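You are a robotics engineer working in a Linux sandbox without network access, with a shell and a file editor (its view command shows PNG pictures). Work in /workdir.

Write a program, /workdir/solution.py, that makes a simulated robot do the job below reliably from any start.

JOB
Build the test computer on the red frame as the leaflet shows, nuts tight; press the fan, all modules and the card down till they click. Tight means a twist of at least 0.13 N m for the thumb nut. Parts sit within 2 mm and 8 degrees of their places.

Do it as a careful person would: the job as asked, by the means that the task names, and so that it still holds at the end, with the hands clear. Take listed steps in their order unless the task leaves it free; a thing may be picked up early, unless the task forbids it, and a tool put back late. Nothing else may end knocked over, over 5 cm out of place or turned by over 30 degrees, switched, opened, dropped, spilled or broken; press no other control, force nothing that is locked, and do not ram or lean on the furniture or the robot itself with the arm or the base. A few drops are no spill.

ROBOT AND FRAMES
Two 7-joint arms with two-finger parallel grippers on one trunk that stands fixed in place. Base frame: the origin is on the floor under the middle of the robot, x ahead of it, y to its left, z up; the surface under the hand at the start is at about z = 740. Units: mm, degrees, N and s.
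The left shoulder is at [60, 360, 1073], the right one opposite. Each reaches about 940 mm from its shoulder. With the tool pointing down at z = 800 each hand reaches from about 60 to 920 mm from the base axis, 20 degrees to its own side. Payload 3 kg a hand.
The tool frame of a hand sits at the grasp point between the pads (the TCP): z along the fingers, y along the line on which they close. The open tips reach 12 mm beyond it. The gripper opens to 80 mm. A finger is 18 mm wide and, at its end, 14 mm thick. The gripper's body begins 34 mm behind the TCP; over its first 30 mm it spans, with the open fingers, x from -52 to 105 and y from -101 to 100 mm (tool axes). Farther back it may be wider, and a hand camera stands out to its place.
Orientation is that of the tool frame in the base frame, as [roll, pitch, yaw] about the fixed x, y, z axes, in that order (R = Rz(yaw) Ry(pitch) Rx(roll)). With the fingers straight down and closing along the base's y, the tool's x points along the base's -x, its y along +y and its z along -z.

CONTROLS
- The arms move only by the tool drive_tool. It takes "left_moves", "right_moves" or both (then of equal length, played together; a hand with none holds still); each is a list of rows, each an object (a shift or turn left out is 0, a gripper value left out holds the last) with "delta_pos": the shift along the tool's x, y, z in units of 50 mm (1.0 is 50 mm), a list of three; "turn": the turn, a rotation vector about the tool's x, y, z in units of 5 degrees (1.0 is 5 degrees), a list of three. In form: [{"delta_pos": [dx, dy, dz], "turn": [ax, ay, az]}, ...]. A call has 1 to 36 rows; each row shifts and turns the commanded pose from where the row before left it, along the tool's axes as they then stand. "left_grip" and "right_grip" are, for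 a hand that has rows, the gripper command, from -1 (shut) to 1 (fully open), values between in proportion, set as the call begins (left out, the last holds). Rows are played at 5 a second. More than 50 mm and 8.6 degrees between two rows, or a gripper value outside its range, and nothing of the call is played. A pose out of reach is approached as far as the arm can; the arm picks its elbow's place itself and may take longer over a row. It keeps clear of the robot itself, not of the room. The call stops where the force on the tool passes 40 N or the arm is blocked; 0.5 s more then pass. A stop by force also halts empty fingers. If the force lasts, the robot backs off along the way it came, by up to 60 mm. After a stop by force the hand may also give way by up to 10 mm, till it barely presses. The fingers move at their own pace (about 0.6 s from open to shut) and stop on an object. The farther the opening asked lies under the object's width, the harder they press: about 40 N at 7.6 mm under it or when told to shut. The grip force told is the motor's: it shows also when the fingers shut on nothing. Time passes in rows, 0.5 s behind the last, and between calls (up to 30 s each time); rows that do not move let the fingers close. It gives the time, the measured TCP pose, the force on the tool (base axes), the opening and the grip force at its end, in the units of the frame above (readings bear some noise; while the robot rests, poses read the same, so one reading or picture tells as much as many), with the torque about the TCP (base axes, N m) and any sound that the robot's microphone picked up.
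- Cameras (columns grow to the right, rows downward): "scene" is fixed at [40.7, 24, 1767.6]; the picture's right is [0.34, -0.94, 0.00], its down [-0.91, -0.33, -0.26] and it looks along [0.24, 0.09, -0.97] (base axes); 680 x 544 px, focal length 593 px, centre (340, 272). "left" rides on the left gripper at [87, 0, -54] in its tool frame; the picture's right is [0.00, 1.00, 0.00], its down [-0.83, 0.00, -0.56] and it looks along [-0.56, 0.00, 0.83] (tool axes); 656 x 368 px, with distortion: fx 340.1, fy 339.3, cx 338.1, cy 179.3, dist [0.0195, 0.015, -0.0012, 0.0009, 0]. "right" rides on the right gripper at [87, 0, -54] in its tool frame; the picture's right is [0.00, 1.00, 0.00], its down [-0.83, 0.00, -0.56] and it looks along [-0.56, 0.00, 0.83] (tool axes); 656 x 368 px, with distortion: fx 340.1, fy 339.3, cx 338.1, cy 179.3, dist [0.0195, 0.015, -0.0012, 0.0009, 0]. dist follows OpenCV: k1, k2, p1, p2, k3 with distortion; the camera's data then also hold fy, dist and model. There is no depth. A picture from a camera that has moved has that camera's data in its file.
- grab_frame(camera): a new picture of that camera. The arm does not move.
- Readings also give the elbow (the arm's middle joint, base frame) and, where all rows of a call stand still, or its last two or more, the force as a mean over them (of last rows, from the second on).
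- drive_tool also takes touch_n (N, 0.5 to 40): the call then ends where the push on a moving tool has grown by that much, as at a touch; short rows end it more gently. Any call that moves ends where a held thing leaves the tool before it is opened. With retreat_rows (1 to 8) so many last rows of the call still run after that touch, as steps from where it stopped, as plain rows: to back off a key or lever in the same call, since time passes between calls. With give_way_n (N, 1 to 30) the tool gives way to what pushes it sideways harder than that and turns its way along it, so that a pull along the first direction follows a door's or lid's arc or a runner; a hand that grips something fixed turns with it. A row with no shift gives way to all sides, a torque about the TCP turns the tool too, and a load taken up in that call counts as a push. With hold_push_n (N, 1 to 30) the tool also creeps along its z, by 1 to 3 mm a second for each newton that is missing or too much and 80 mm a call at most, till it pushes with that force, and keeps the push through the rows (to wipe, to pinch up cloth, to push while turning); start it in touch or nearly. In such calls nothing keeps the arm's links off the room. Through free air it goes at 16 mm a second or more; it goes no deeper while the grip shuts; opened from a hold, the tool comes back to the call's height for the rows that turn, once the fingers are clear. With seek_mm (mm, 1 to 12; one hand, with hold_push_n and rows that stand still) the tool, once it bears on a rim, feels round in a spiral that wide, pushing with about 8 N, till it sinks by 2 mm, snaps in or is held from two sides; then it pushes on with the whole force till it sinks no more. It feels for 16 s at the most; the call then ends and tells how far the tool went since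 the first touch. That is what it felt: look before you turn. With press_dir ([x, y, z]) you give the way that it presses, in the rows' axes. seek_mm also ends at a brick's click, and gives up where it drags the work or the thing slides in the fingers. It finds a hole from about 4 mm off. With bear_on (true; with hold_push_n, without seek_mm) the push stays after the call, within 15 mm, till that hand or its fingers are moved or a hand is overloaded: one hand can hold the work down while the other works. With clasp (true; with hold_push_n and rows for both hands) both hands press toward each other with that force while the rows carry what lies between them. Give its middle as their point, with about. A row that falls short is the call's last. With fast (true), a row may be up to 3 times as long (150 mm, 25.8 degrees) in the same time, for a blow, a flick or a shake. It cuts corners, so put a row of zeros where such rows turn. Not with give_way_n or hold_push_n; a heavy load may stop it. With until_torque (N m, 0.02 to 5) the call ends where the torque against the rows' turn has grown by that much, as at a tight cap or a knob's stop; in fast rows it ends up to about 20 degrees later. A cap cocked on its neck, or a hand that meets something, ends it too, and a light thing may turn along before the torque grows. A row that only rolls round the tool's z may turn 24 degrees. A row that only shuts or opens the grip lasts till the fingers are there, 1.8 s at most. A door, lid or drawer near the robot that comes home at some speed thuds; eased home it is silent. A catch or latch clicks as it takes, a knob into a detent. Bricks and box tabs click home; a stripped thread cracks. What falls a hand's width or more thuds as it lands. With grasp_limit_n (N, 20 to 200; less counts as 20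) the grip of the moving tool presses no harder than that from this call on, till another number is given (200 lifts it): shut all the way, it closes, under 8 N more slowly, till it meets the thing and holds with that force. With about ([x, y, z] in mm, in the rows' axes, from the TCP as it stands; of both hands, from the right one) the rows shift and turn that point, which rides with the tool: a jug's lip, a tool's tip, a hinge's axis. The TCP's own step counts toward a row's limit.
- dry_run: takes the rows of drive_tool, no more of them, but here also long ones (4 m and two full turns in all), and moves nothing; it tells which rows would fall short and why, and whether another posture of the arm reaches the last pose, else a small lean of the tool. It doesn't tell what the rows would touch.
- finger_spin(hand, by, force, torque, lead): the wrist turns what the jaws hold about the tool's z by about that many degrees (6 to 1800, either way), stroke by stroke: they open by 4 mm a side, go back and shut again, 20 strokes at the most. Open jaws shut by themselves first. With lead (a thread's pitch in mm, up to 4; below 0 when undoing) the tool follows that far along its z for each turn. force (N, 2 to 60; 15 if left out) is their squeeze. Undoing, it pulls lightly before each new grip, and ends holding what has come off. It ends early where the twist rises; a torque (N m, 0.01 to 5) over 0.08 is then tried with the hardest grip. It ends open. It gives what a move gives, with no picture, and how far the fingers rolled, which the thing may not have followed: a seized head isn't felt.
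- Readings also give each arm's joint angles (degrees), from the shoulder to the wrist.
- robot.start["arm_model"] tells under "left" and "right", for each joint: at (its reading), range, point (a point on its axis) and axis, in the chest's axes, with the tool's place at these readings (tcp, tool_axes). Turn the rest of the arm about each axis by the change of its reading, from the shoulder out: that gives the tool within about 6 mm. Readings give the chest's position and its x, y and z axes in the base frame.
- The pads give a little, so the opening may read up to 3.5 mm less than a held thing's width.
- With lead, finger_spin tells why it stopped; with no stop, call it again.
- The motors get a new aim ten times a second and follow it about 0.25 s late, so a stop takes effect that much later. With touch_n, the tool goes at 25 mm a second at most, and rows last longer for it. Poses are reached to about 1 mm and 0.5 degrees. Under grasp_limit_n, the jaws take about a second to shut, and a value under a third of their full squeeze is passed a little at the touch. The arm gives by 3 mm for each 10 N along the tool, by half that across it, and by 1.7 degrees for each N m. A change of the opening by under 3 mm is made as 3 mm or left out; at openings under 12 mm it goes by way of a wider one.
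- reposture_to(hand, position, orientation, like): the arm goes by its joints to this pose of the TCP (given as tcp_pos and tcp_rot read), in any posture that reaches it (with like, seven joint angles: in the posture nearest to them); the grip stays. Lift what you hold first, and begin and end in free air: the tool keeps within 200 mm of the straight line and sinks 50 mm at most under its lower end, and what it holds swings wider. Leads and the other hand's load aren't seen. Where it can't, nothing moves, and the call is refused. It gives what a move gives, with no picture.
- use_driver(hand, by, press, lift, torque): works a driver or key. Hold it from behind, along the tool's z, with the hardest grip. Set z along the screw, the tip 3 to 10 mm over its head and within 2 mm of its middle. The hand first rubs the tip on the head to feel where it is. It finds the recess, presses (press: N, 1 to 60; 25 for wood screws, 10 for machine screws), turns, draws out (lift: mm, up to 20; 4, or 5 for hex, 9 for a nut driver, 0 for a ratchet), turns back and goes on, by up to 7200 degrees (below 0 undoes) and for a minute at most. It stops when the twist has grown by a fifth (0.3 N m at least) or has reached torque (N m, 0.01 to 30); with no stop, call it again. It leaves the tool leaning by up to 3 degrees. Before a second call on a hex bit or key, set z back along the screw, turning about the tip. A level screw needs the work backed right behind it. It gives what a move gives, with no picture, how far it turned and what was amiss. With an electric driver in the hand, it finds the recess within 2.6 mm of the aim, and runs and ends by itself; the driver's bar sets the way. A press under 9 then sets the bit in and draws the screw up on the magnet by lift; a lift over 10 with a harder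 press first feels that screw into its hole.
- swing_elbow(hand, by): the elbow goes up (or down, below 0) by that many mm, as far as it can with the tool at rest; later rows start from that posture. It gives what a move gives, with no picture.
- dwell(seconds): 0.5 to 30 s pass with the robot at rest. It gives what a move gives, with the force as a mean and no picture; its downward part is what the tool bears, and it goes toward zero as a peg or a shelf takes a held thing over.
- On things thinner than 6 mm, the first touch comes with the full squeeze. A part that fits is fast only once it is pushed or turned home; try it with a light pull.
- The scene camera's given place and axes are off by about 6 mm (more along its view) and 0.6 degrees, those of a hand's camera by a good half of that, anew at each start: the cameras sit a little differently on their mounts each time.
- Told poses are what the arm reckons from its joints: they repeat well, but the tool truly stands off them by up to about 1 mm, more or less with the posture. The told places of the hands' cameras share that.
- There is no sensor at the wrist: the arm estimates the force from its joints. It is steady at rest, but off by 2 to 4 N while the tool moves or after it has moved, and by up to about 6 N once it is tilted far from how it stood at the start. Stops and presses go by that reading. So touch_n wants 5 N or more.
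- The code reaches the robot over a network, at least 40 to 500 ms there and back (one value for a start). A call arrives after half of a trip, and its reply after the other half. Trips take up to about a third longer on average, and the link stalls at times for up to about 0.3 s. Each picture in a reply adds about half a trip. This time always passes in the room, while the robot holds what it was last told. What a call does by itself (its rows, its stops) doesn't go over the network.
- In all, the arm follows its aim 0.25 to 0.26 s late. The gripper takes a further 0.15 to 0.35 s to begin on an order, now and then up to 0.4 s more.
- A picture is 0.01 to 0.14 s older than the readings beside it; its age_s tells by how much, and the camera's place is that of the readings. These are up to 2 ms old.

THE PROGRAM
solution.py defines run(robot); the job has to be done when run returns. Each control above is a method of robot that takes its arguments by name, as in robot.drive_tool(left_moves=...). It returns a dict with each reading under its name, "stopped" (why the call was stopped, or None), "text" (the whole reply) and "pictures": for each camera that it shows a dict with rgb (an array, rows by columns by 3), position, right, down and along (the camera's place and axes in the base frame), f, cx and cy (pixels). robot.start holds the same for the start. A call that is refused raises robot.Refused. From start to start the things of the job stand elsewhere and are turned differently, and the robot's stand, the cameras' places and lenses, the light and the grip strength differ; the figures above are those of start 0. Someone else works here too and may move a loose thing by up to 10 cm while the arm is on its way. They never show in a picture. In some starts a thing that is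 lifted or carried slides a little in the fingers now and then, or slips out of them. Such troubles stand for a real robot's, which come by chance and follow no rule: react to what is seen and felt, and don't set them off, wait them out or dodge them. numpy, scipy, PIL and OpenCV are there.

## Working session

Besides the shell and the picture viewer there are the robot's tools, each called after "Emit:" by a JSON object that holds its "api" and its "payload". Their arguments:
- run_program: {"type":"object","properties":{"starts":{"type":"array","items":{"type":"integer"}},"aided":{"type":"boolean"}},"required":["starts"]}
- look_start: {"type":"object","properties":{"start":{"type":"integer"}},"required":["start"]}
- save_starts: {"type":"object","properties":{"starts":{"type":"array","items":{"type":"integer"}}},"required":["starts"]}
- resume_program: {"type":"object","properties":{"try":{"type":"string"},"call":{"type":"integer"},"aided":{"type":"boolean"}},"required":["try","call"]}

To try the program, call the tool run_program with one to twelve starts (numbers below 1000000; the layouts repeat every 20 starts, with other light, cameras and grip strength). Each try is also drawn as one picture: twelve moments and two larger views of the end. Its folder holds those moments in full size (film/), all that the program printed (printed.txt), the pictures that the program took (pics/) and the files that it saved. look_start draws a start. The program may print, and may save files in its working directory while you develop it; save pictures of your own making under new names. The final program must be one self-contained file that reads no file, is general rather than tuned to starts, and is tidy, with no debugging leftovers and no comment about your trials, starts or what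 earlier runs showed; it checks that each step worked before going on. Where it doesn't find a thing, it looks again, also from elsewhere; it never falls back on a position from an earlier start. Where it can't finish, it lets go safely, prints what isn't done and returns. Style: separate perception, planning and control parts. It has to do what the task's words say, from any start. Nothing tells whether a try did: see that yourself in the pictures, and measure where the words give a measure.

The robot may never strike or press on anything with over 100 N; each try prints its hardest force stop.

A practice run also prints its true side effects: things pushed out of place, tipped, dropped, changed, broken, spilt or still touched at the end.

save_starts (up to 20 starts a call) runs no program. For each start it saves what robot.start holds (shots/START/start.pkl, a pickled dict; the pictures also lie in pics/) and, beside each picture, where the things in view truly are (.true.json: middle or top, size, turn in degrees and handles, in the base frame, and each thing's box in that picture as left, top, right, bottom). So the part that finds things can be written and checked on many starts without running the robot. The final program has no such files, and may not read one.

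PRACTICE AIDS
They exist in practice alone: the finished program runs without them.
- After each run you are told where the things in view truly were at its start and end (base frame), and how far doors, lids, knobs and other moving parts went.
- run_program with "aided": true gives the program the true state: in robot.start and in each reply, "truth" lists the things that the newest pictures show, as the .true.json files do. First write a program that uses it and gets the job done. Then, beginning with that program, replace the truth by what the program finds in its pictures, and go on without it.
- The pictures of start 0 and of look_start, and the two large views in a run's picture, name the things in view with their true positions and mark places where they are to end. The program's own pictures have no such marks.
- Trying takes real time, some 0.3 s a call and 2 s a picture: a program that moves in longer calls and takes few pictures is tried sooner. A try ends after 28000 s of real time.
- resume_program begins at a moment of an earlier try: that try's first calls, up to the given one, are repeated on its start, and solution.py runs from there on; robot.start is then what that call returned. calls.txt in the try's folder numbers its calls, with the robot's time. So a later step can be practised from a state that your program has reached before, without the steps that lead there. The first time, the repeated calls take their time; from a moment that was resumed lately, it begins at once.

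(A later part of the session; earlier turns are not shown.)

```bash
cd /workdir; wc -l src/*; ls runs | tail -12
```

```text
     9 src/00_head.py
    98 src/10_geometry.py
   164 src/20_shapes.py
    64 src/25_parts.py
   133 src/26_kinds.py
    31 src/27_hand.py
   260 src/30_vision.py
   243 src/35_finding.py
   110 src/38_tracking.py
    98 src/50_kinematics.py
   114 src/55_planning.py
   287 src/56_grasping.py
   196 src/60_arm.py
    77 src/65_survey.py
   109 src/70_handling.py
   169 src/75_fitting.py
   114 src/80_job.py
  2276 total
030_start112
030_start113
030_start114
030_start115
030_start116
030_start117
030_start118
030_start119
031_start122
031_start126
031_start132
031_start133
```

```bash
cd /workdir; cat src/60_arm.py src/75_fitting.py
```

```text
# ----------------------------------------------------------------------------
# Control, first part: one arm with its gripper and camera, and its travels
# ----------------------------------------------------------------------------

PARKING = {"left": placed(DOWN, (330, 620, 1030)), "right": placed(DOWN, (330, -620, 1030))}


class Trouble(Exception):
    """Something did not go as planned."""


class Astray(Trouble):
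    """The frame is not where it was."""


class Lost(Trouble):
    """A part is not where it was thought to be; it should be sought round these points."""

    def __init__(self, message, *points):
        super().__init__(message)
        self.points = points


class Arm:
    def __init__(self, robot, side, readings):
        self.robot, self.side, self.readings = robot, side, readings
        chest = frame_from(*readings["chest axes"][1:], readings["chest position"])
        self.kinematics = Kinematics(readings["arm_model"][side], chest)
        self.inward = 1 if side == "right" else -1  # the sense of a yaw toward the other arm
        self.lens = Lens()
        self.mount = inverse(self.pose) @ Shot(readings["pictures"][side], self.lens).told
        self.held = self.pinch = None  # the part in the fingers, posed in the tool's axes, and how it is held
        self.home = None  # where the held part can be put back
        self.parked = False
        self.firm = self.clicked = False  # whether the held part's pose is known, and whether it has clicked
        self.idle = np.zeros(3)  # the force that was read just before the held part touched down

    def reading(self, name):
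        return np.array(self.readings[f"{self.side}_{name}"], float)

    @property
    def pose(self):
        pose = shift(*self.reading("tcp_pos"))
        pose[:3, :3] = Rotation.from_euler("xyz", self.reading("tcp_rot"), degrees=True).as_matrix()
        return pose

    @property
    def angles(self):
        return self.reading("joint angles")

    @property
    def gap(self):
        return float(self.reading("finger_gap"))

    @property
    def grip(self):
        return Grip(self.pinch, inverse(self.held.pose), 0)

    def call(self, control, **arguments):
        try:
            reply = getattr(self.robot, control)(**arguments)
        except self.robot.Refused as refusal:
            raise Trouble(f"{control} was refused: {refusal}") from refusal
        self.readings.update(reply)
        self.clicked |= any(line.startswith("heard") and ("snap" in line or "click" in line)
                            for line in reply["text"].splitlines())
        if self.held and "left the tool" in str(reply["stopped"]):
            self.lose()
        return reply

    def lose(self):
        kind, self.held, self.pinch = self.held.kind, None, None
        raise Lost(f"the {kind.name} is no longer in the hand", self.pose[:3, 3], self.home[:3, 3])

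    def drive(self, rows, gap=None, **options):
        """Plays rows, and tells whether nothing stopped them."""
        if gap is not None:
            options[f"{self.side}_grip"] = float(np.clip(gap / 40 - 1, -1, 1))
        return not any(self.call("drive_tool", **{f"{self.side}_moves": rows[i:i + 36]}, **options)["stopped"]
                       for i in range(0, len(rows), 36))

    def rows_to(self, goal, stride=40.0):
        """Rows along a straight line from where the tool stands."""
        step = difference(goal, self.pose)
        count = int(max(np.linalg.norm(step[:3]) / stride, np.linalg.norm(step[3:]) / 7)) + 1
        poses = poses_between(self.pose, goal, count)
        moves = [inverse(a) @ b for a, b in zip(poses, poses[1:])]
        return [{"delta_pos": (move[:3, 3] / 50).tolist(), "turn": (rotation_vector(move) / 5).tolist()}
                for move in moves]

    def glide(self, goal, stride=40.0, **options):
        """Goes straight toward a pose, and tells whether nothing stopped the tool."""
        return self.drive(self.rows_to(goal, stride) + [{}], **options)

    def move(self, goal, stride=40.0, **options):
        """Goes straight to a pose through what should be free air."""
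        if np.linalg.norm(difference(goal, self.pose)) > 2 or options.get("gap") is not None:
            if not self.glide(goal, stride, **options) or np.linalg.norm(difference(goal, self.pose)) > 8:
                raise Trouble(f"the {self.side} hand was stopped on its way")

    def settle(self, goal, within=0.35):
        """Corrects the pose in small steps, as the joints stick a little."""
        lever = np.radians(self.held.shape.radius if self.held else 10)
        for _ in range(8):
            error = difference(goal, self.pose)
            across = np.hypot(np.linalg.norm(error[:2]), lever * error[5])
            if across < within and abs(error[2]) < 1.0 and np.linalg.norm(error[3:]) < 0.6:
                return
            large = np.linalg.norm(error[:3]) > 1.5 or np.linalg.norm(error[3:]) > 1.0
            self.glide(nudged(self.pose, error * (1.0 if large else 0.6)))
            within += 0.04

    def touch_down(self, depth, force):
        """Goes straight down till the tool meets this force, by depth at the most."""
        self.idle = self.reading("force")
        self.drive(self.rows_to(raised(self.pose, -depth), 2.0), touch_n=force)

    def lean(self, plumb, down):
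        """One small step under load, which also takes back the sideways drift that the load brings."""
        aside = 0.5 * (plumb - self.pose[:3, 3]) + 0.1 * (self.reading("force") - self.idle)
        return self.drive(self.rows_to(shift(*np.clip(aside[:2], -1, 1), -down) @ self.pose) + [{}, {}])

    def bear(self, force, depth):
        """Presses down ever harder till this force is read, a click is heard, or the tool has sunk by depth."""
        plumb = self.pose[:3, 3]
        for _ in range(16):
            missing = force - self.reading("force")[2]
            if self.clicked or missing < 1 or plumb[2] - self.pose[2, 3] > depth:
                return
            if not self.lean(plumb, np.clip(0.3 * missing, 0.8, 3.5)):
                return

    def relieve(self):
        """Comes up till the tool barely presses."""
        plumb = self.pose[:3, 3]
        for _ in range(5):
            load = (self.reading("force") - self.idle)[2]
            if load < 4.5 or not self.lean(plumb, -0.3 * load):
                return

    def swing(self, goal):
        """Goes by the joints to a pose in free air, ending in its best posture; tells whether there was a way."""
        try:
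            reply = self.call("reposture_to", hand=self.side, position=goal[:3, 3].tolist(),
                              orientation=Rotation.from_matrix(goal[:3, :3]).as_euler("xyz", degrees=True).tolist(),
                              like=self.kinematics.posture(goal)[0].tolist())
        except Trouble:
            return False
        if reply["stopped"]:
            raise Trouble(f"the {self.side} arm was stopped in its swing")
        return True

    def set_gap(self, gap):
        self.drive([{}], gap=gap)

    def let_go(self, gap):
        self.set_gap(gap)
        self.held = self.pinch = None

    def look(self):
        """A shot whose camera is tied to the TCP's reading, so that both share the arm's error."""
        shot = Shot(self.call("grab_frame", camera=self.side)["pictures"][self.side], self.lens)
        shot.tool = placed(shot.told @ inverse(self.mount), self.pose[:3, 3])
        shot.told = shot.tool @ self.mount
        shot.riders = [Body(fingers(round(self.gap)), shot.tool)]
        return shot


class Pilot:
    """Takes one hand at a time from place to place, with the other out of its way."""

    def __init__(self, navigator):
        self.navigator = navigator

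    def go(self, arm, goal, gap=None):
        for other in self.navigator.arms:
            if other is not arm:
                self.park(other)
        self.travel(arm, goal, gap)

    def park(self, arm):
        if not arm.parked:
            self.travel(arm, PARKING[arm.side])
            arm.parked = True

    def travel(self, arm, goal, gap=None):
        arm.parked = False
        if not self.navigator.straight(arm, goal):
            arm.move(self.navigator.perch(arm, arm.pose))
            perch = self.navigator.perch(arm, goal)
            for route in self.navigator.routes(arm, perch):
                if all(arm.swing(station) for station in route):
                    break
            else:
                raise Trouble(f"the {arm.side} arm found no way")
        arm.move(goal, gap=gap)
# ----------------------------------------------------------------------------
# Control, fourth part: putting a held part in its seat and making it fast
# ----------------------------------------------------------------------------

HUNT = [(0, 0), (0, 0), (1, 0), (-1, 0)]  # where to aim beside a seat, try by try
PITCH = 0.7  # of the studs' thread
TWIST = 0.22  # N m, well over what counts as tight
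STROKE = 288


class Fitter:
    def __init__(self, handler, surveyor):
        self.handler, self.surveyor = handler, surveyor
        self.pilot, self.planner, self.scene = handler.pilot, handler.planner, handler.scene
        self.arm = self.placed = None  # a part that is in its seat but not yet checked, and who put it there
        self.fast = False

    def preview(self, arm, grip, step):
        """Looks at the frame with the empty hand, from where that will hold the board, which hides the frame."""
        shots = []
        for height in (130, 60):
            self.pilot.go(arm, raised(self.scene.seat(step) @ grip.pose, height), WIDEST)
            shots.append(arm.look())
            if not refit_base(self.scene.frame, shots, self.scene):
                raise Astray("the frame is not where it was")

    def put(self, arm, step):
        """Brings the held part into its seat, and tells whether that could be done as it is held."""
        cost, alike = self.planner.seating(arm, arm.grip, step, arm.pose, slack=12)
        if cost == np.inf or not self.enter(arm, step, alike):
            return False
        if not step.fastening and self.left_to_go(arm, step) > 1.5:
            arm.bear(25, self.left_to_go(arm, step) + 2)
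        height = self.left_to_go(arm, step) if step.fastening else 0
        self.arm, self.fast = arm, not step.fastening
        self.placed = Part(step.kind, raised(self.scene.seat(step) @ alike, height))
        self.scene.built.append(self.placed)
        return True

    def goal(self, arm, step, alike, height=0.0):
        return raised(self.scene.seat(step) @ alike @ arm.grip.pose, height)

    def left_to_go(self, arm, step):
        """How high the held part stands over its seat."""
        middle = step.kind.shape.bounds.mean(0)
        return float(apply(arm.pose @ arm.held.pose, middle)[2] - apply(self.scene.seat(step), middle)[2])

    def sight(self, arm, step, shots):
        """Looks at the held part and at what it is to go on."""
        shots = [*shots, self.handler.watch(arm)]
        base = self.scene.base(step)
        if step.kind is not BOARDS and not refit_base(self.scene.landmark if step.base else base, shots, self.scene):
            raise Astray("the computer is not where it was")
        if step.base is SINKS:
            fit(base, shots, np.array([0.5, 0.5, 0.1, 0.1, 0.1, 1.0]), self.scene.bodies, (4, 2))
        return shots

    def entered(self, arm, step, goal):
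        return self.left_to_go(arm, step) < max(step.mouth - 2.4, 1.7) and np.linalg.norm(difference(goal, arm.pose)[3:]) < 3

    def enter(self, arm, step, alike):
        """Brings the part into the mouth of its seat, feeling round for it where it meets a rim."""
        self.pilot.go(arm, self.goal(arm, step, alike, step.mouth + 45))
        shots = self.sight(arm, step, [])
        for x, y in HUNT:
            if not arm.firm or self.planner.strain(arm, self.goal(arm, step, alike)) == np.inf:
                break
            arm.move(self.goal(arm, step, alike, step.mouth + 5), stride=20, touch_n=20)
            self.sight(arm, step, shots)
            goal, shots = self.goal(arm, step, alike, step.mouth + 3), []
            arm.settle(shift(*x * unit(np.cross(goal[:3, 1], -UP)) + y * goal[:3, 1]) @ goal)
            arm.touch_down(self.left_to_go(arm, step) + 5, 14)
            if not self.entered(arm, step, goal) and self.left_to_go(arm, step) < step.mouth - 0.3:
                arm.bear(24, 3)
            if not self.entered(arm, step, goal):
                arm.relieve()
                arm.drive([{}] * 3, hold_push_n=12, seek_mm=3, press_dir=(-UP @ arm.pose[:3, :3]).tolist())
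            if self.entered(arm, step, goal):
                return True
            arm.move(placed(goal, (*arm.pose[:2, 3], goal[2, 3] + 4)), stride=5)
        arm.move(raised(arm.pose, 30))
        return False

    def secure(self, step):
        """Makes the placed part fast, lets it go and checks it: by the click, by the twist, or else by eye."""
        arm, part = self.arm, self.placed
        if not self.fast:
            if arm.held and step.fastening == "click" and arm.pinch.cost > 0:
                self.release(arm)
            if not arm.held:
                self.regrip(arm, part)
            self.fast = self.screw(arm, step) if step.fastening == "screw" else self.press(arm)
        self.release(arm)
        if not self.fast:
            raise Trouble(f"the {step.kind.name} does not get fast")
        part.pose = placed(part.pose, (*part.pose[:2, 3], self.scene.seat(step)[2, 3])) if step.fastening else part.pose
        if not step.fastening:
            self.inspect(arm, part)
        self.placed = None

    def release(self, arm):
        """Takes the load off the placed part, lets it go, and draws the hand up."""
        if arm.held:
            arm.relieve()
            roomy = hand_room(arm.pose, arm.grip.release, self.scene.obstacles(self.placed)) > 0.3
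            arm.let_go(arm.grip.release if roomy else arm.pinch.width + 2.2)
        if arm.pose[2, 3] < self.placed.cloud[:, 2].max() + 25:
            arm.move(raised(arm.pose, 15), stride=5, touch_n=25)
            arm.move(raised(arm.pose, 35))

    def inspect(self, arm, part):
        """Looks whether the placed part is in its seat, also from farther off and from the side."""
        if not sits(part, arm.look(), self.scene):
            for view in ((130 + part.shape.radius, 34, 0), (130 + part.shape.radius, 10, 70 * arm.inward)):
                if any(sits(part, shot, self.scene) for shot in self.surveyor.views(arm, (part.middle, *view))):
                    return
            self.scene.built.remove(part)
            self.placed = None
            raise Lost(f"the {part.kind.name} does not sit in its seat", part.middle)

    def regrip(self, arm, part):
        """Takes hold of the placed part again, over its middle."""
        plan = self.planner.regrip(arm, part)
        if plan.grip is None:
            raise Trouble(f"the {part.kind.name} cannot be held in its seat")
        self.pilot.go(arm, backed(part.pose @ plan.grip.pose, HOVER), plan.opening)
        self.inspect(arm, part)
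        self.pilot.go(arm, backed(part.pose @ plan.grip.pose, HOVER), plan.opening)
        self.handler.close_on(arm, part, plan.grip)

    @staticmethod
    def press(arm):
        """Presses the held part down till it clicks: steadily, and then with a short thrust on top."""
        for thrust in (4, 7, 10):
            arm.bear(37, 9)
            if not arm.clicked:
                arm.drive(arm.rows_to(raised(arm.pose, -thrust)) + [{}])
            if arm.clicked:
                return True
        return False

    def screw(self, arm, step):
        """Runs the nut down its stud in long strokes of the wrist, then tightens it; tells whether it is tight."""
        nut, width = apply(arm.pose @ arm.held.pose, (0, 0, 0)), arm.pinch.width
        strokes = 7 if self.left_to_go(arm, step) > 3 else 0

        def upright():
            return frame_from(arm.pose[:3, 1], -UP, (*nut[:2], self.placed.pose[2, 3] + 10.5))

        def roll(angle):
            count = int(abs(angle) / 24.01) + 1
            return [{"turn": [0, 0, angle / count / 5]}] * count

        arm.relieve()
        arm.let_go(width + 5.5)
        for _ in range(strokes):
            back = arm.kinematics.high[6] - 30 - arm.angles[6]
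            if not arm.drive([{}] + arm.rows_to(upright()) + roll(-back), gap=width + 5.5):
                return False
            arm.settle(upright(), 0.6)
            if not arm.drive([{}, {}] + roll(STROKE), gap=width - 3, until_torque=0.35):
                break
            self.placed.pose = raised(self.placed.pose, -PITCH * STROKE / 360)
        arm.drive([{}] + arm.rows_to(upright()) + roll(arm.angles[6]), gap=width + 5.5)
        for _ in range(3):
            reply = arm.call("finger_spin", hand=arm.side, by=1080, lead=PITCH, torque=TWIST)
            if "torque asked" in str(reply["stopped"]) + reply["text"]:
                return True
        return False
```

```bash
cd /workdir; cat src/26_kinds.py src/70_handling.py src/80_job.py
```

```text
X, Y, Z = np.eye(3)
SHUT = 0.7  # the opening of fingers with nothing between them is less than this


class Pinch:
    """A way to hold a part: a point between the pads, depth mm ahead of the TCP, and the line across them.

    lean is the most that the fingers may lean from the part's z while it is put in (below 0: not for that).
    leeway is how far along each of the part's axes the pads may lie off the point where they must.
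    """

    def __init__(self, point, across, width, depth, lean=30.0, cost=0.0, leeway=(0, 0, 0)):
        self.pose = frame_from(across, Y if across[2] else -Z, point)
        self.width, self.depth, self.lean, self.cost, self.leeway = width, depth, lean, cost, leeway

    def feels_right(self, gap):
        """Whether the fingers' opening suits the pinch, as the pads give a little."""
        return -3.6 < gap - self.width < 1.5 and (gap > SHUT or self.width < 2)


def all_round(width, depth, leeway, asides=(0,)):
    return [Pinch(aside * turn("z", yaw)[:3, 0], turn("z", yaw)[:3, 1], width, depth, 10 if aside else 25,
                  0.6 * (yaw % 30 > 0) + 1.5 * abs(aside), (0, 0, leeway))
            for yaw in range(0, 180, 15) for aside in asides]


def tipped(axis, period, *angles):
    return [(turn(axis, angle), period) for angle in angles]


def yaws(step):
    return [turn("z", yaw) for yaw in range(0, 360, step)]


class Kind:
    """A sort of part: how it shows in a picture, how it can stand or lie, and how it can be held.

    cue and spot: what marks it out from above, and the radius of that mark.
    stances: the turns in which it can rest, each with the yaw after which it looks the same again.
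    alike: the turns after which it fits its place as before.  stands: its poses in the mat's holders.
    thin: it stands upright only in a slot.
    """

    def __init__(self, name, shape, cue, spot, stances, pinches, alike=(np.eye(4),), stands=(), thin=False):
        self.name, self.shape, self.cue, self.spot = name, shape, cue, spot
        self.stances, self.pinches, self.alike, self.stands, self.thin = stances, pinches, alike, stands, thin
        self.round = stances[0][1] == 0
        self.cloud = shape.surface(max(shape.radius / 12, 2.0))

    def orientations(self):
        step = float(np.clip(np.degrees(6 / self.shape.radius), 9, 30))
        return [turn("z", yaw) @ stance for stance, period in self.stances
                for yaw in np.linspace(0, period, max(int(period / step), 1), endpoint=False)]


SPACERS = Kind("spacer", SPACER, "bright", 6, tipped("y", 0, 0) + tipped("y", 180, 90),
               all_round(12, 8.5, 5, (0, 3, -3)) + [Pinch((0, 0, 0), Z, 12, 8.5, -1, 1, (5, 5, 0))], yaws(30))
NUTS = Kind("thumb nut", NUT, "gold", 10, tipped("y", 0, 0, 180) + tipped("y", 360, 45, 90), all_round(20, 10, 2),
            yaws(30))
BOARDS = Kind("board", BOARD, "blue", 80, tipped("y", 360, 0), [Pinch((-10, 9, 3.5), X, 42.5, 10, 16)])
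PROCESSORS = Kind("processor", PROCESSOR, "green", 22, tipped("y", 90, 0),
                  [Pinch((0, 0, 0.9), Y, 38, 10), Pinch((0, 0, 3.2), Y, 31.4, 10.9, 10, 3)],
                  stands=[shift(-282, -135, -3) @ turn("z", 5)])
CELLS = Kind("clock cell", CELL, "bright", 8, tipped("x", 180, 0) + tipped("x", 0, 90),
             [Pinch((x, 0, 16.5), Y, 3.2, 8, 46, abs(x) / 4) for x in (0, 4, -4)],
             [shift(z=10) @ turn("y", angle) @ shift(z=-10) for angle in range(-45, 46, 15)],
             [shift(353, -10, -10) @ turn("z", 90)], thin=True)
SINKS = Kind("heat sink", SINK, "ribbed", 25, tipped("y", 180, 0), [Pinch((0, 0, 21), Y, 50, 8)], yaws(180))
FANS = Kind("fan", FAN, "hub", 8, tipped("y", 90, 0), [Pinch((0, 0, 7.5), across, 50, 7.5, 16) for across in (X, Y)],
            yaws(90))
MEMORIES = Kind("memory module", MEMORY, "green", 25, tipped("x", 180, 0, 90),
                [Pinch((0, 0, 28), Y, 5.6, 10, 8), Pinch((40, 0, 28), Y, 5.6, 10, 8, 3),
                 *[Pinch((-10, y, 15.7), Z, 31.5, 10, -1) for y in (-0.7, 0.7)]],
                stands=[shift(x, 35, -10) @ turn("z", 90) for x in (208, 254)], thin=True)
DRIVES = Kind("drive", DRIVE, "dark", 40, tipped("y", 180, 0, 90),
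              [Pinch((0, 0, 60), X, 7, 4), Pinch((0, 35, 60), X, 7, 4, 8, 3), Pinch((0, -15, 35), Z, 70, 10, -1)],
              stands=[shift(310, 40, -10)], thin=True)
POWERS = Kind("power module", POWER, "gold", 20, tipped("x", 180, 0) + tipped("x", 360, 90),
              [Pinch((0, 0, 28), Y, 10.8, 8, 16), Pinch((0, 0, 13), X, 52, 8, -1)],
              stands=[shift(266, -153, -10)], thin=True)
CARDS = Kind("card", CARD, "red", 32, tipped("x", 360, 0, 90, -90),
             [Pinch((-5, 0, 45), Y, 1.6, 6, 8), Pinch((14, 0, 45), Y, 1.6, 6, 8, 1), Pinch((28, 0, 45), Y, 1.6, 6, 8, 2),
              *[Pinch((-32, y, 45.3), X, 20, 9, -1) for y in (-4.7, 4.7)],
              *[Pinch((-32, y, 40), Z, 16, 9, -1) for y in (-4.7, 4.7)]],
             stands=[shift(253, -87, -10) @ turn("z", yaw) for yaw in (0, 180)], thin=True)

# What is in the kit, large parts first.
KIT = {BOARDS: 1, DRIVES: 1, MEMORIES: 2, CARDS: 1, POWERS: 1, SINKS: 1, FANS: 1, PROCESSORS: 1, CELLS: 1,
       NUTS: 4, SPACERS: 4}


class Part(Body):
    def __init__(self, kind, pose):
        super().__init__(kind.shape, pose)
        self.kind = kind
        self.score, self.shots = 1.0, []  # how sure it is that the part is there, and the near shots of it

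    @property
    def cloud(self):
        return apply(self.pose, self.kind.cloud)

    @property
    def tilt(self):
        return angle_between(self.pose[:3, 2], UP)

    @property
    def slope(self):
        """How far the part is from lying on its broadest side."""
        return abs(wrapped(angle_between(self.pose[:3, np.diff(self.shape.bounds, axis=0).argmin()], UP), 180))


class Step:
    """One part of the leaflet: its seat on the frame (base None) or on another part, and how it is made fast.

    mouth is the height over the seat at which the part meets its studs, pins or slot.
    """

    def __init__(self, kind, base, seat, mouth, fastening=None):
        self.kind, self.base, self.seat, self.mouth, self.fastening = kind, base, seat, mouth, fastening


STEPS = [
    *[Step(SPACERS, None, shift(x, y, 6), 20) for x, y in HOLES],
    Step(BOARDS, None, shift(z=13.6), 8),
    *[Step(NUTS, BOARDS, shift(x, y, 10), 7.8, "screw") for x, y in HOLES],
    Step(PROCESSORS, BOARDS, shift(-10, -6, 2.4), 3.3),
    Step(CELLS, BOARDS, shift(-24, -44), 7.4),
    Step(SINKS, BOARDS, shift(-10, -6, 7.4), 9.1),
    Step(FANS, SINKS, shift(z=24), 7, "click"),
    *[Step(MEMORIES, BOARDS, shift(0, y), 7.3, "click") for y in (44, 64)],
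    Step(DRIVES, None, shift(130), 16),
    Step(CARDS, BOARDS, shift(-15, -72), 7, "click"),
    Step(POWERS, BOARDS, shift(52, -42), 10, "click")]
# ----------------------------------------------------------------------------
# Control, third part: taking a part, setting it down and handing it over
# ----------------------------------------------------------------------------

class Handler:
    def __init__(self, pilot, planner):
        self.pilot, self.planner, self.scene = pilot, planner, planner.scene

    def take(self, part, plan):
        """Picks a part up, unless a near look shows that the plan no longer suits it; tells whether it did."""
        arm, grip, expected = plan.arm, plan.grip, part.pose
        cost = self.planner.taking(arm, part, grip)[0]
        try:
            self.pilot.go(arm, backed(part.pose @ grip.pose, HOVER), plan.opening)
            self.confirm(part, arm.look(), True)
            if (np.linalg.norm(difference(part.pose, expected)) > 10
                    or self.planner.taking(arm, part, grip)[0] > cost + 2):
                return False
            arm.move(backed(part.pose @ grip.pose, 14), touch_n=10)
            self.confirm(part, arm.look(), False)
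            self.close_on(arm, part, grip)
        except Trouble:
            self.planner.failed.append((arm, expected @ grip.pose))
            raise
        self.scene.loose.remove(part)
        arm.move(raised(arm.pose, 22), stride=5, touch_n=25)
        return True

    def confirm(self, part, shot, anew):
        before = Part(part.kind, part.pose)
        if not relocate(part, shot, self.scene, anew):
            self.scene.loose.remove(part)
            self.scene.missed.append(before)
            raise Lost(f"the {part.kind.name} is not where it was seen", before.middle)
        part.score = max(part.score, SURE + 0.01)

    @staticmethod
    def close_on(arm, part, grip):
        """Comes the last bit, feeling for anything in the way, and shuts the fingers on a part."""
        goal, opening = part.pose @ grip.pose, arm.gap
        if np.linalg.norm(difference(backed(goal, 14), arm.pose)) > 1.5:
            arm.move(backed(goal, 12), touch_n=10)
        if arm.glide(goal, stride=5, touch_n=8):
            arm.settle(goal, 0.5)
        elif np.linalg.norm(difference(goal, arm.pose)[:3]) < 2.5:
            arm.glide(backed(arm.pose, 0.7))
        else:
            arm.move(backed(arm.pose, 25))
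            raise Lost(f"something is in the way to the {part.kind.name}", part.middle)
        part.shots = []
        arm.set_gap(0)
        if not grip.pinch.feels_right(arm.gap):
            arm.set_gap(opening)
            arm.move(backed(arm.pose, 25))
            raise Lost(f"the fingers missed the {part.kind.name}", part.middle)
        arm.held, arm.pinch = Part(part.kind, pinched(inverse(arm.pose) @ part.pose, grip.pinch)), grip.pinch
        arm.home, arm.idle, arm.firm, arm.clicked = part.pose, arm.reading("force"), True, False

    @staticmethod
    def watch(arm):
        """A shot that shows the held part, whose pose in the hand is corrected by it."""
        shot = arm.look()
        seen, empty = refit_held(arm.held, shot), arm.gap < SHUT
        if empty and not (seen and arm.pinch.feels_right(0)):
            arm.lose()
        arm.firm = seen or arm.pinch.feels_right(arm.gap)
        shot.riders.append(Body(arm.held.shape, shot.tool @ arm.held.pose))
        return shot

    def set_down(self, arm, rest):
        """Lets the held part go where it touches the mat in this pose."""
        self.pilot.go(arm, raised(rest @ arm.grip.pose, 25))
        self.watch(arm)
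        arm.idle = arm.reading("force")
        arm.glide(raised(rest @ arm.grip.pose, -2), stride=4, touch_n=6)
        arm.relieve()
        part = Part(arm.held.kind, arm.pose @ arm.held.pose)
        arm.let_go(arm.grip.openings[1])
        part.pose = settled(part, self.scene)
        self.scene.loose.append(part)
        arm.move(raised(arm.pose, 25), stride=10)

    def put_back(self, arm):
        """Sets the held part down where it came from, or else wherever it can be as it is held."""
        rest = self.planner.way_back(arm)
        if rest is None:
            raise Trouble(f"there is no place to set the {arm.held.kind.name} down")
        self.planner.failed.append((arm, arm.home @ arm.grip.pose))
        self.set_down(arm, rest)

    def hand_over(self, giver, meeting, second):
        """The other hand takes the held part in the air."""
        taker, grip = second.arm, second.grip
        self.pilot.go(giver, meeting @ giver.grip.pose)
        self.watch(giver)
        part, shots = Part(giver.held.kind, giver.pose @ giver.held.pose), []
        self.pilot.travel(taker, backed(part.pose @ grip.pose, 2 * HOVER), second.opening)
        for back, leeway in ((HOVER, 4), (14, 1.5)):
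            taker.move(backed(part.pose @ grip.pose, back), touch_n=12)
            shots.append(taker.look())
            if fit(part, shots, np.full(6, leeway), hand_bodies(giver.pose, giver.gap), (12, 5, 3, 2)) < SEEN - 0.1:
                taker.move(backed(taker.pose, 2 * HOVER - back))
                raise Trouble(f"the {part.kind.name} is not seen in the other hand")
        self.close_on(taker, part, grip)
        taker.home = self.scene.free_stand(part.kind)
        giver.let_go(giver.grip.openings[1])
        giver.move(backed(giver.pose, 20), stride=8)
        giver.move(backed(giver.pose, 2 * HOVER - 20))
        self.pilot.park(giver)
# ----------------------------------------------------------------------------
# The job
# ----------------------------------------------------------------------------

class Builder:
    def __init__(self, robot):
        readings = dict(robot.start)
        self.arms = [Arm(robot, side, readings) for side in ("right", "left")]
        self.scene = Scene()
        navigator = Navigator(self.scene, self.arms)
        self.pilot, self.planner = Pilot(navigator), Planner(navigator)
        self.surveyor, self.handler = Surveyor(self.pilot), Handler(self.pilot, self.planner)
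        self.fitter = Fitter(self.handler, self.surveyor)

    def build(self):
        steps = list(STEPS)
        try:
            self.surveyor.survey()
            while steps:
                self.do(steps[0])
                steps.pop(0)
        except Trouble as trouble:
            print(f"Stopped: {trouble}. Not put in: {', '.join(step.kind.name for step in steps)}.")
        self.finish()

    def do(self, step):
        """Goes on with a step, whatever happens on the way, till its part is in or the tries are used up."""
        self.planner.failed, cause = [], None
        for attempt in range(14):
            try:
                self.recover(cause)
                cause = None
                if self.advance(step, attempt):
                    return
            except Trouble as trouble:
                cause = trouble
        raise cause or Trouble(f"the {step.kind.name} could not be brought to its seat")

    def advance(self, step, attempt):
        """Takes the next actions toward a step, and tells whether they finished it."""
        if self.fitter.placed is None:
            arm = next((arm for arm in self.arms if arm.held), None) or self.fetch(step, attempt)
            if arm is None:
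                return False
            if not self.fitter.put(arm, step):
                self.handler.put_back(arm)
                self.surveyor.find_computer()
                return False
        self.fitter.secure(step)
        return True

    def fetch(self, step, attempt):
        """Takes a part for a step, and returns the arm that holds it ready, or None if it had to be set down first."""
        part, plan = self.choose(step, attempt)
        if step.kind is BOARDS and plan.rest is None:
            self.fitter.preview(plan.arm, plan.grip, step)
        if not self.handler.take(part, plan):
            return None
        if plan.rest is not None:
            self.handler.set_down(plan.arm, plan.rest)
            return None
        if plan.meeting is not None:
            self.handler.hand_over(plan.arm, plan.meeting, plan.second)
            return plan.second.arm
        return plan.arm

    def choose(self, step, attempt):
        """The part to use for a step, and the plan for it."""
        part, plan = self.best_option(step)
        if plan is None or part.score < SURE:
            self.surveyor.search(step.kind, 30 * (attempt % 4))
            part, plan = self.best_option(step)
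        if plan is None:
            raise Trouble(f"no {step.kind.name} is in sight and within reach")
        return part, plan

    def best_option(self, step):
        seat, best = self.scene.seat(step)[:3, 3], (np.inf, None, None)
        parts = [part for part in self.scene.loose if part.kind is step.kind]
        for part in sorted(parts, key=lambda part: np.linalg.norm(part.middle - seat) + 500 * (part.tilt > 20)):
            plan = self.planner.plan(part, step)
            best = min(best, (plan.cost + 20 * (part.score < SURE), part, plan), key=lambda entry: entry[0])
            if best[0] < 4:
                break
        return best[1:]

    def recover(self, trouble):
        """Looks again at what a trouble has put in doubt."""
        for arm in self.arms:
            if trouble and arm.held:
                self.handler.watch(arm)
        if isinstance(trouble, Astray):
            self.surveyor.find_computer()
        if isinstance(trouble, Lost):
            for point in trouble.points:
                self.surveyor.look_round(point)
                if len(self.scene.loose) + len(self.scene.built) == len(STEPS):
                    break

    def finish(self):
        """Puts back what is still held, and takes the hands away."""
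        for arm in self.arms:
            try:
                if self.fitter.placed is not None and arm is self.fitter.arm:
                    self.fitter.release(arm)
                elif arm.held:
                    self.handler.put_back(arm)
                self.pilot.park(arm)
            except Trouble as trouble:
                print(f"The {arm.side} hand is not clear: {trouble}.")


def run(robot):
    Builder(robot).build()
```

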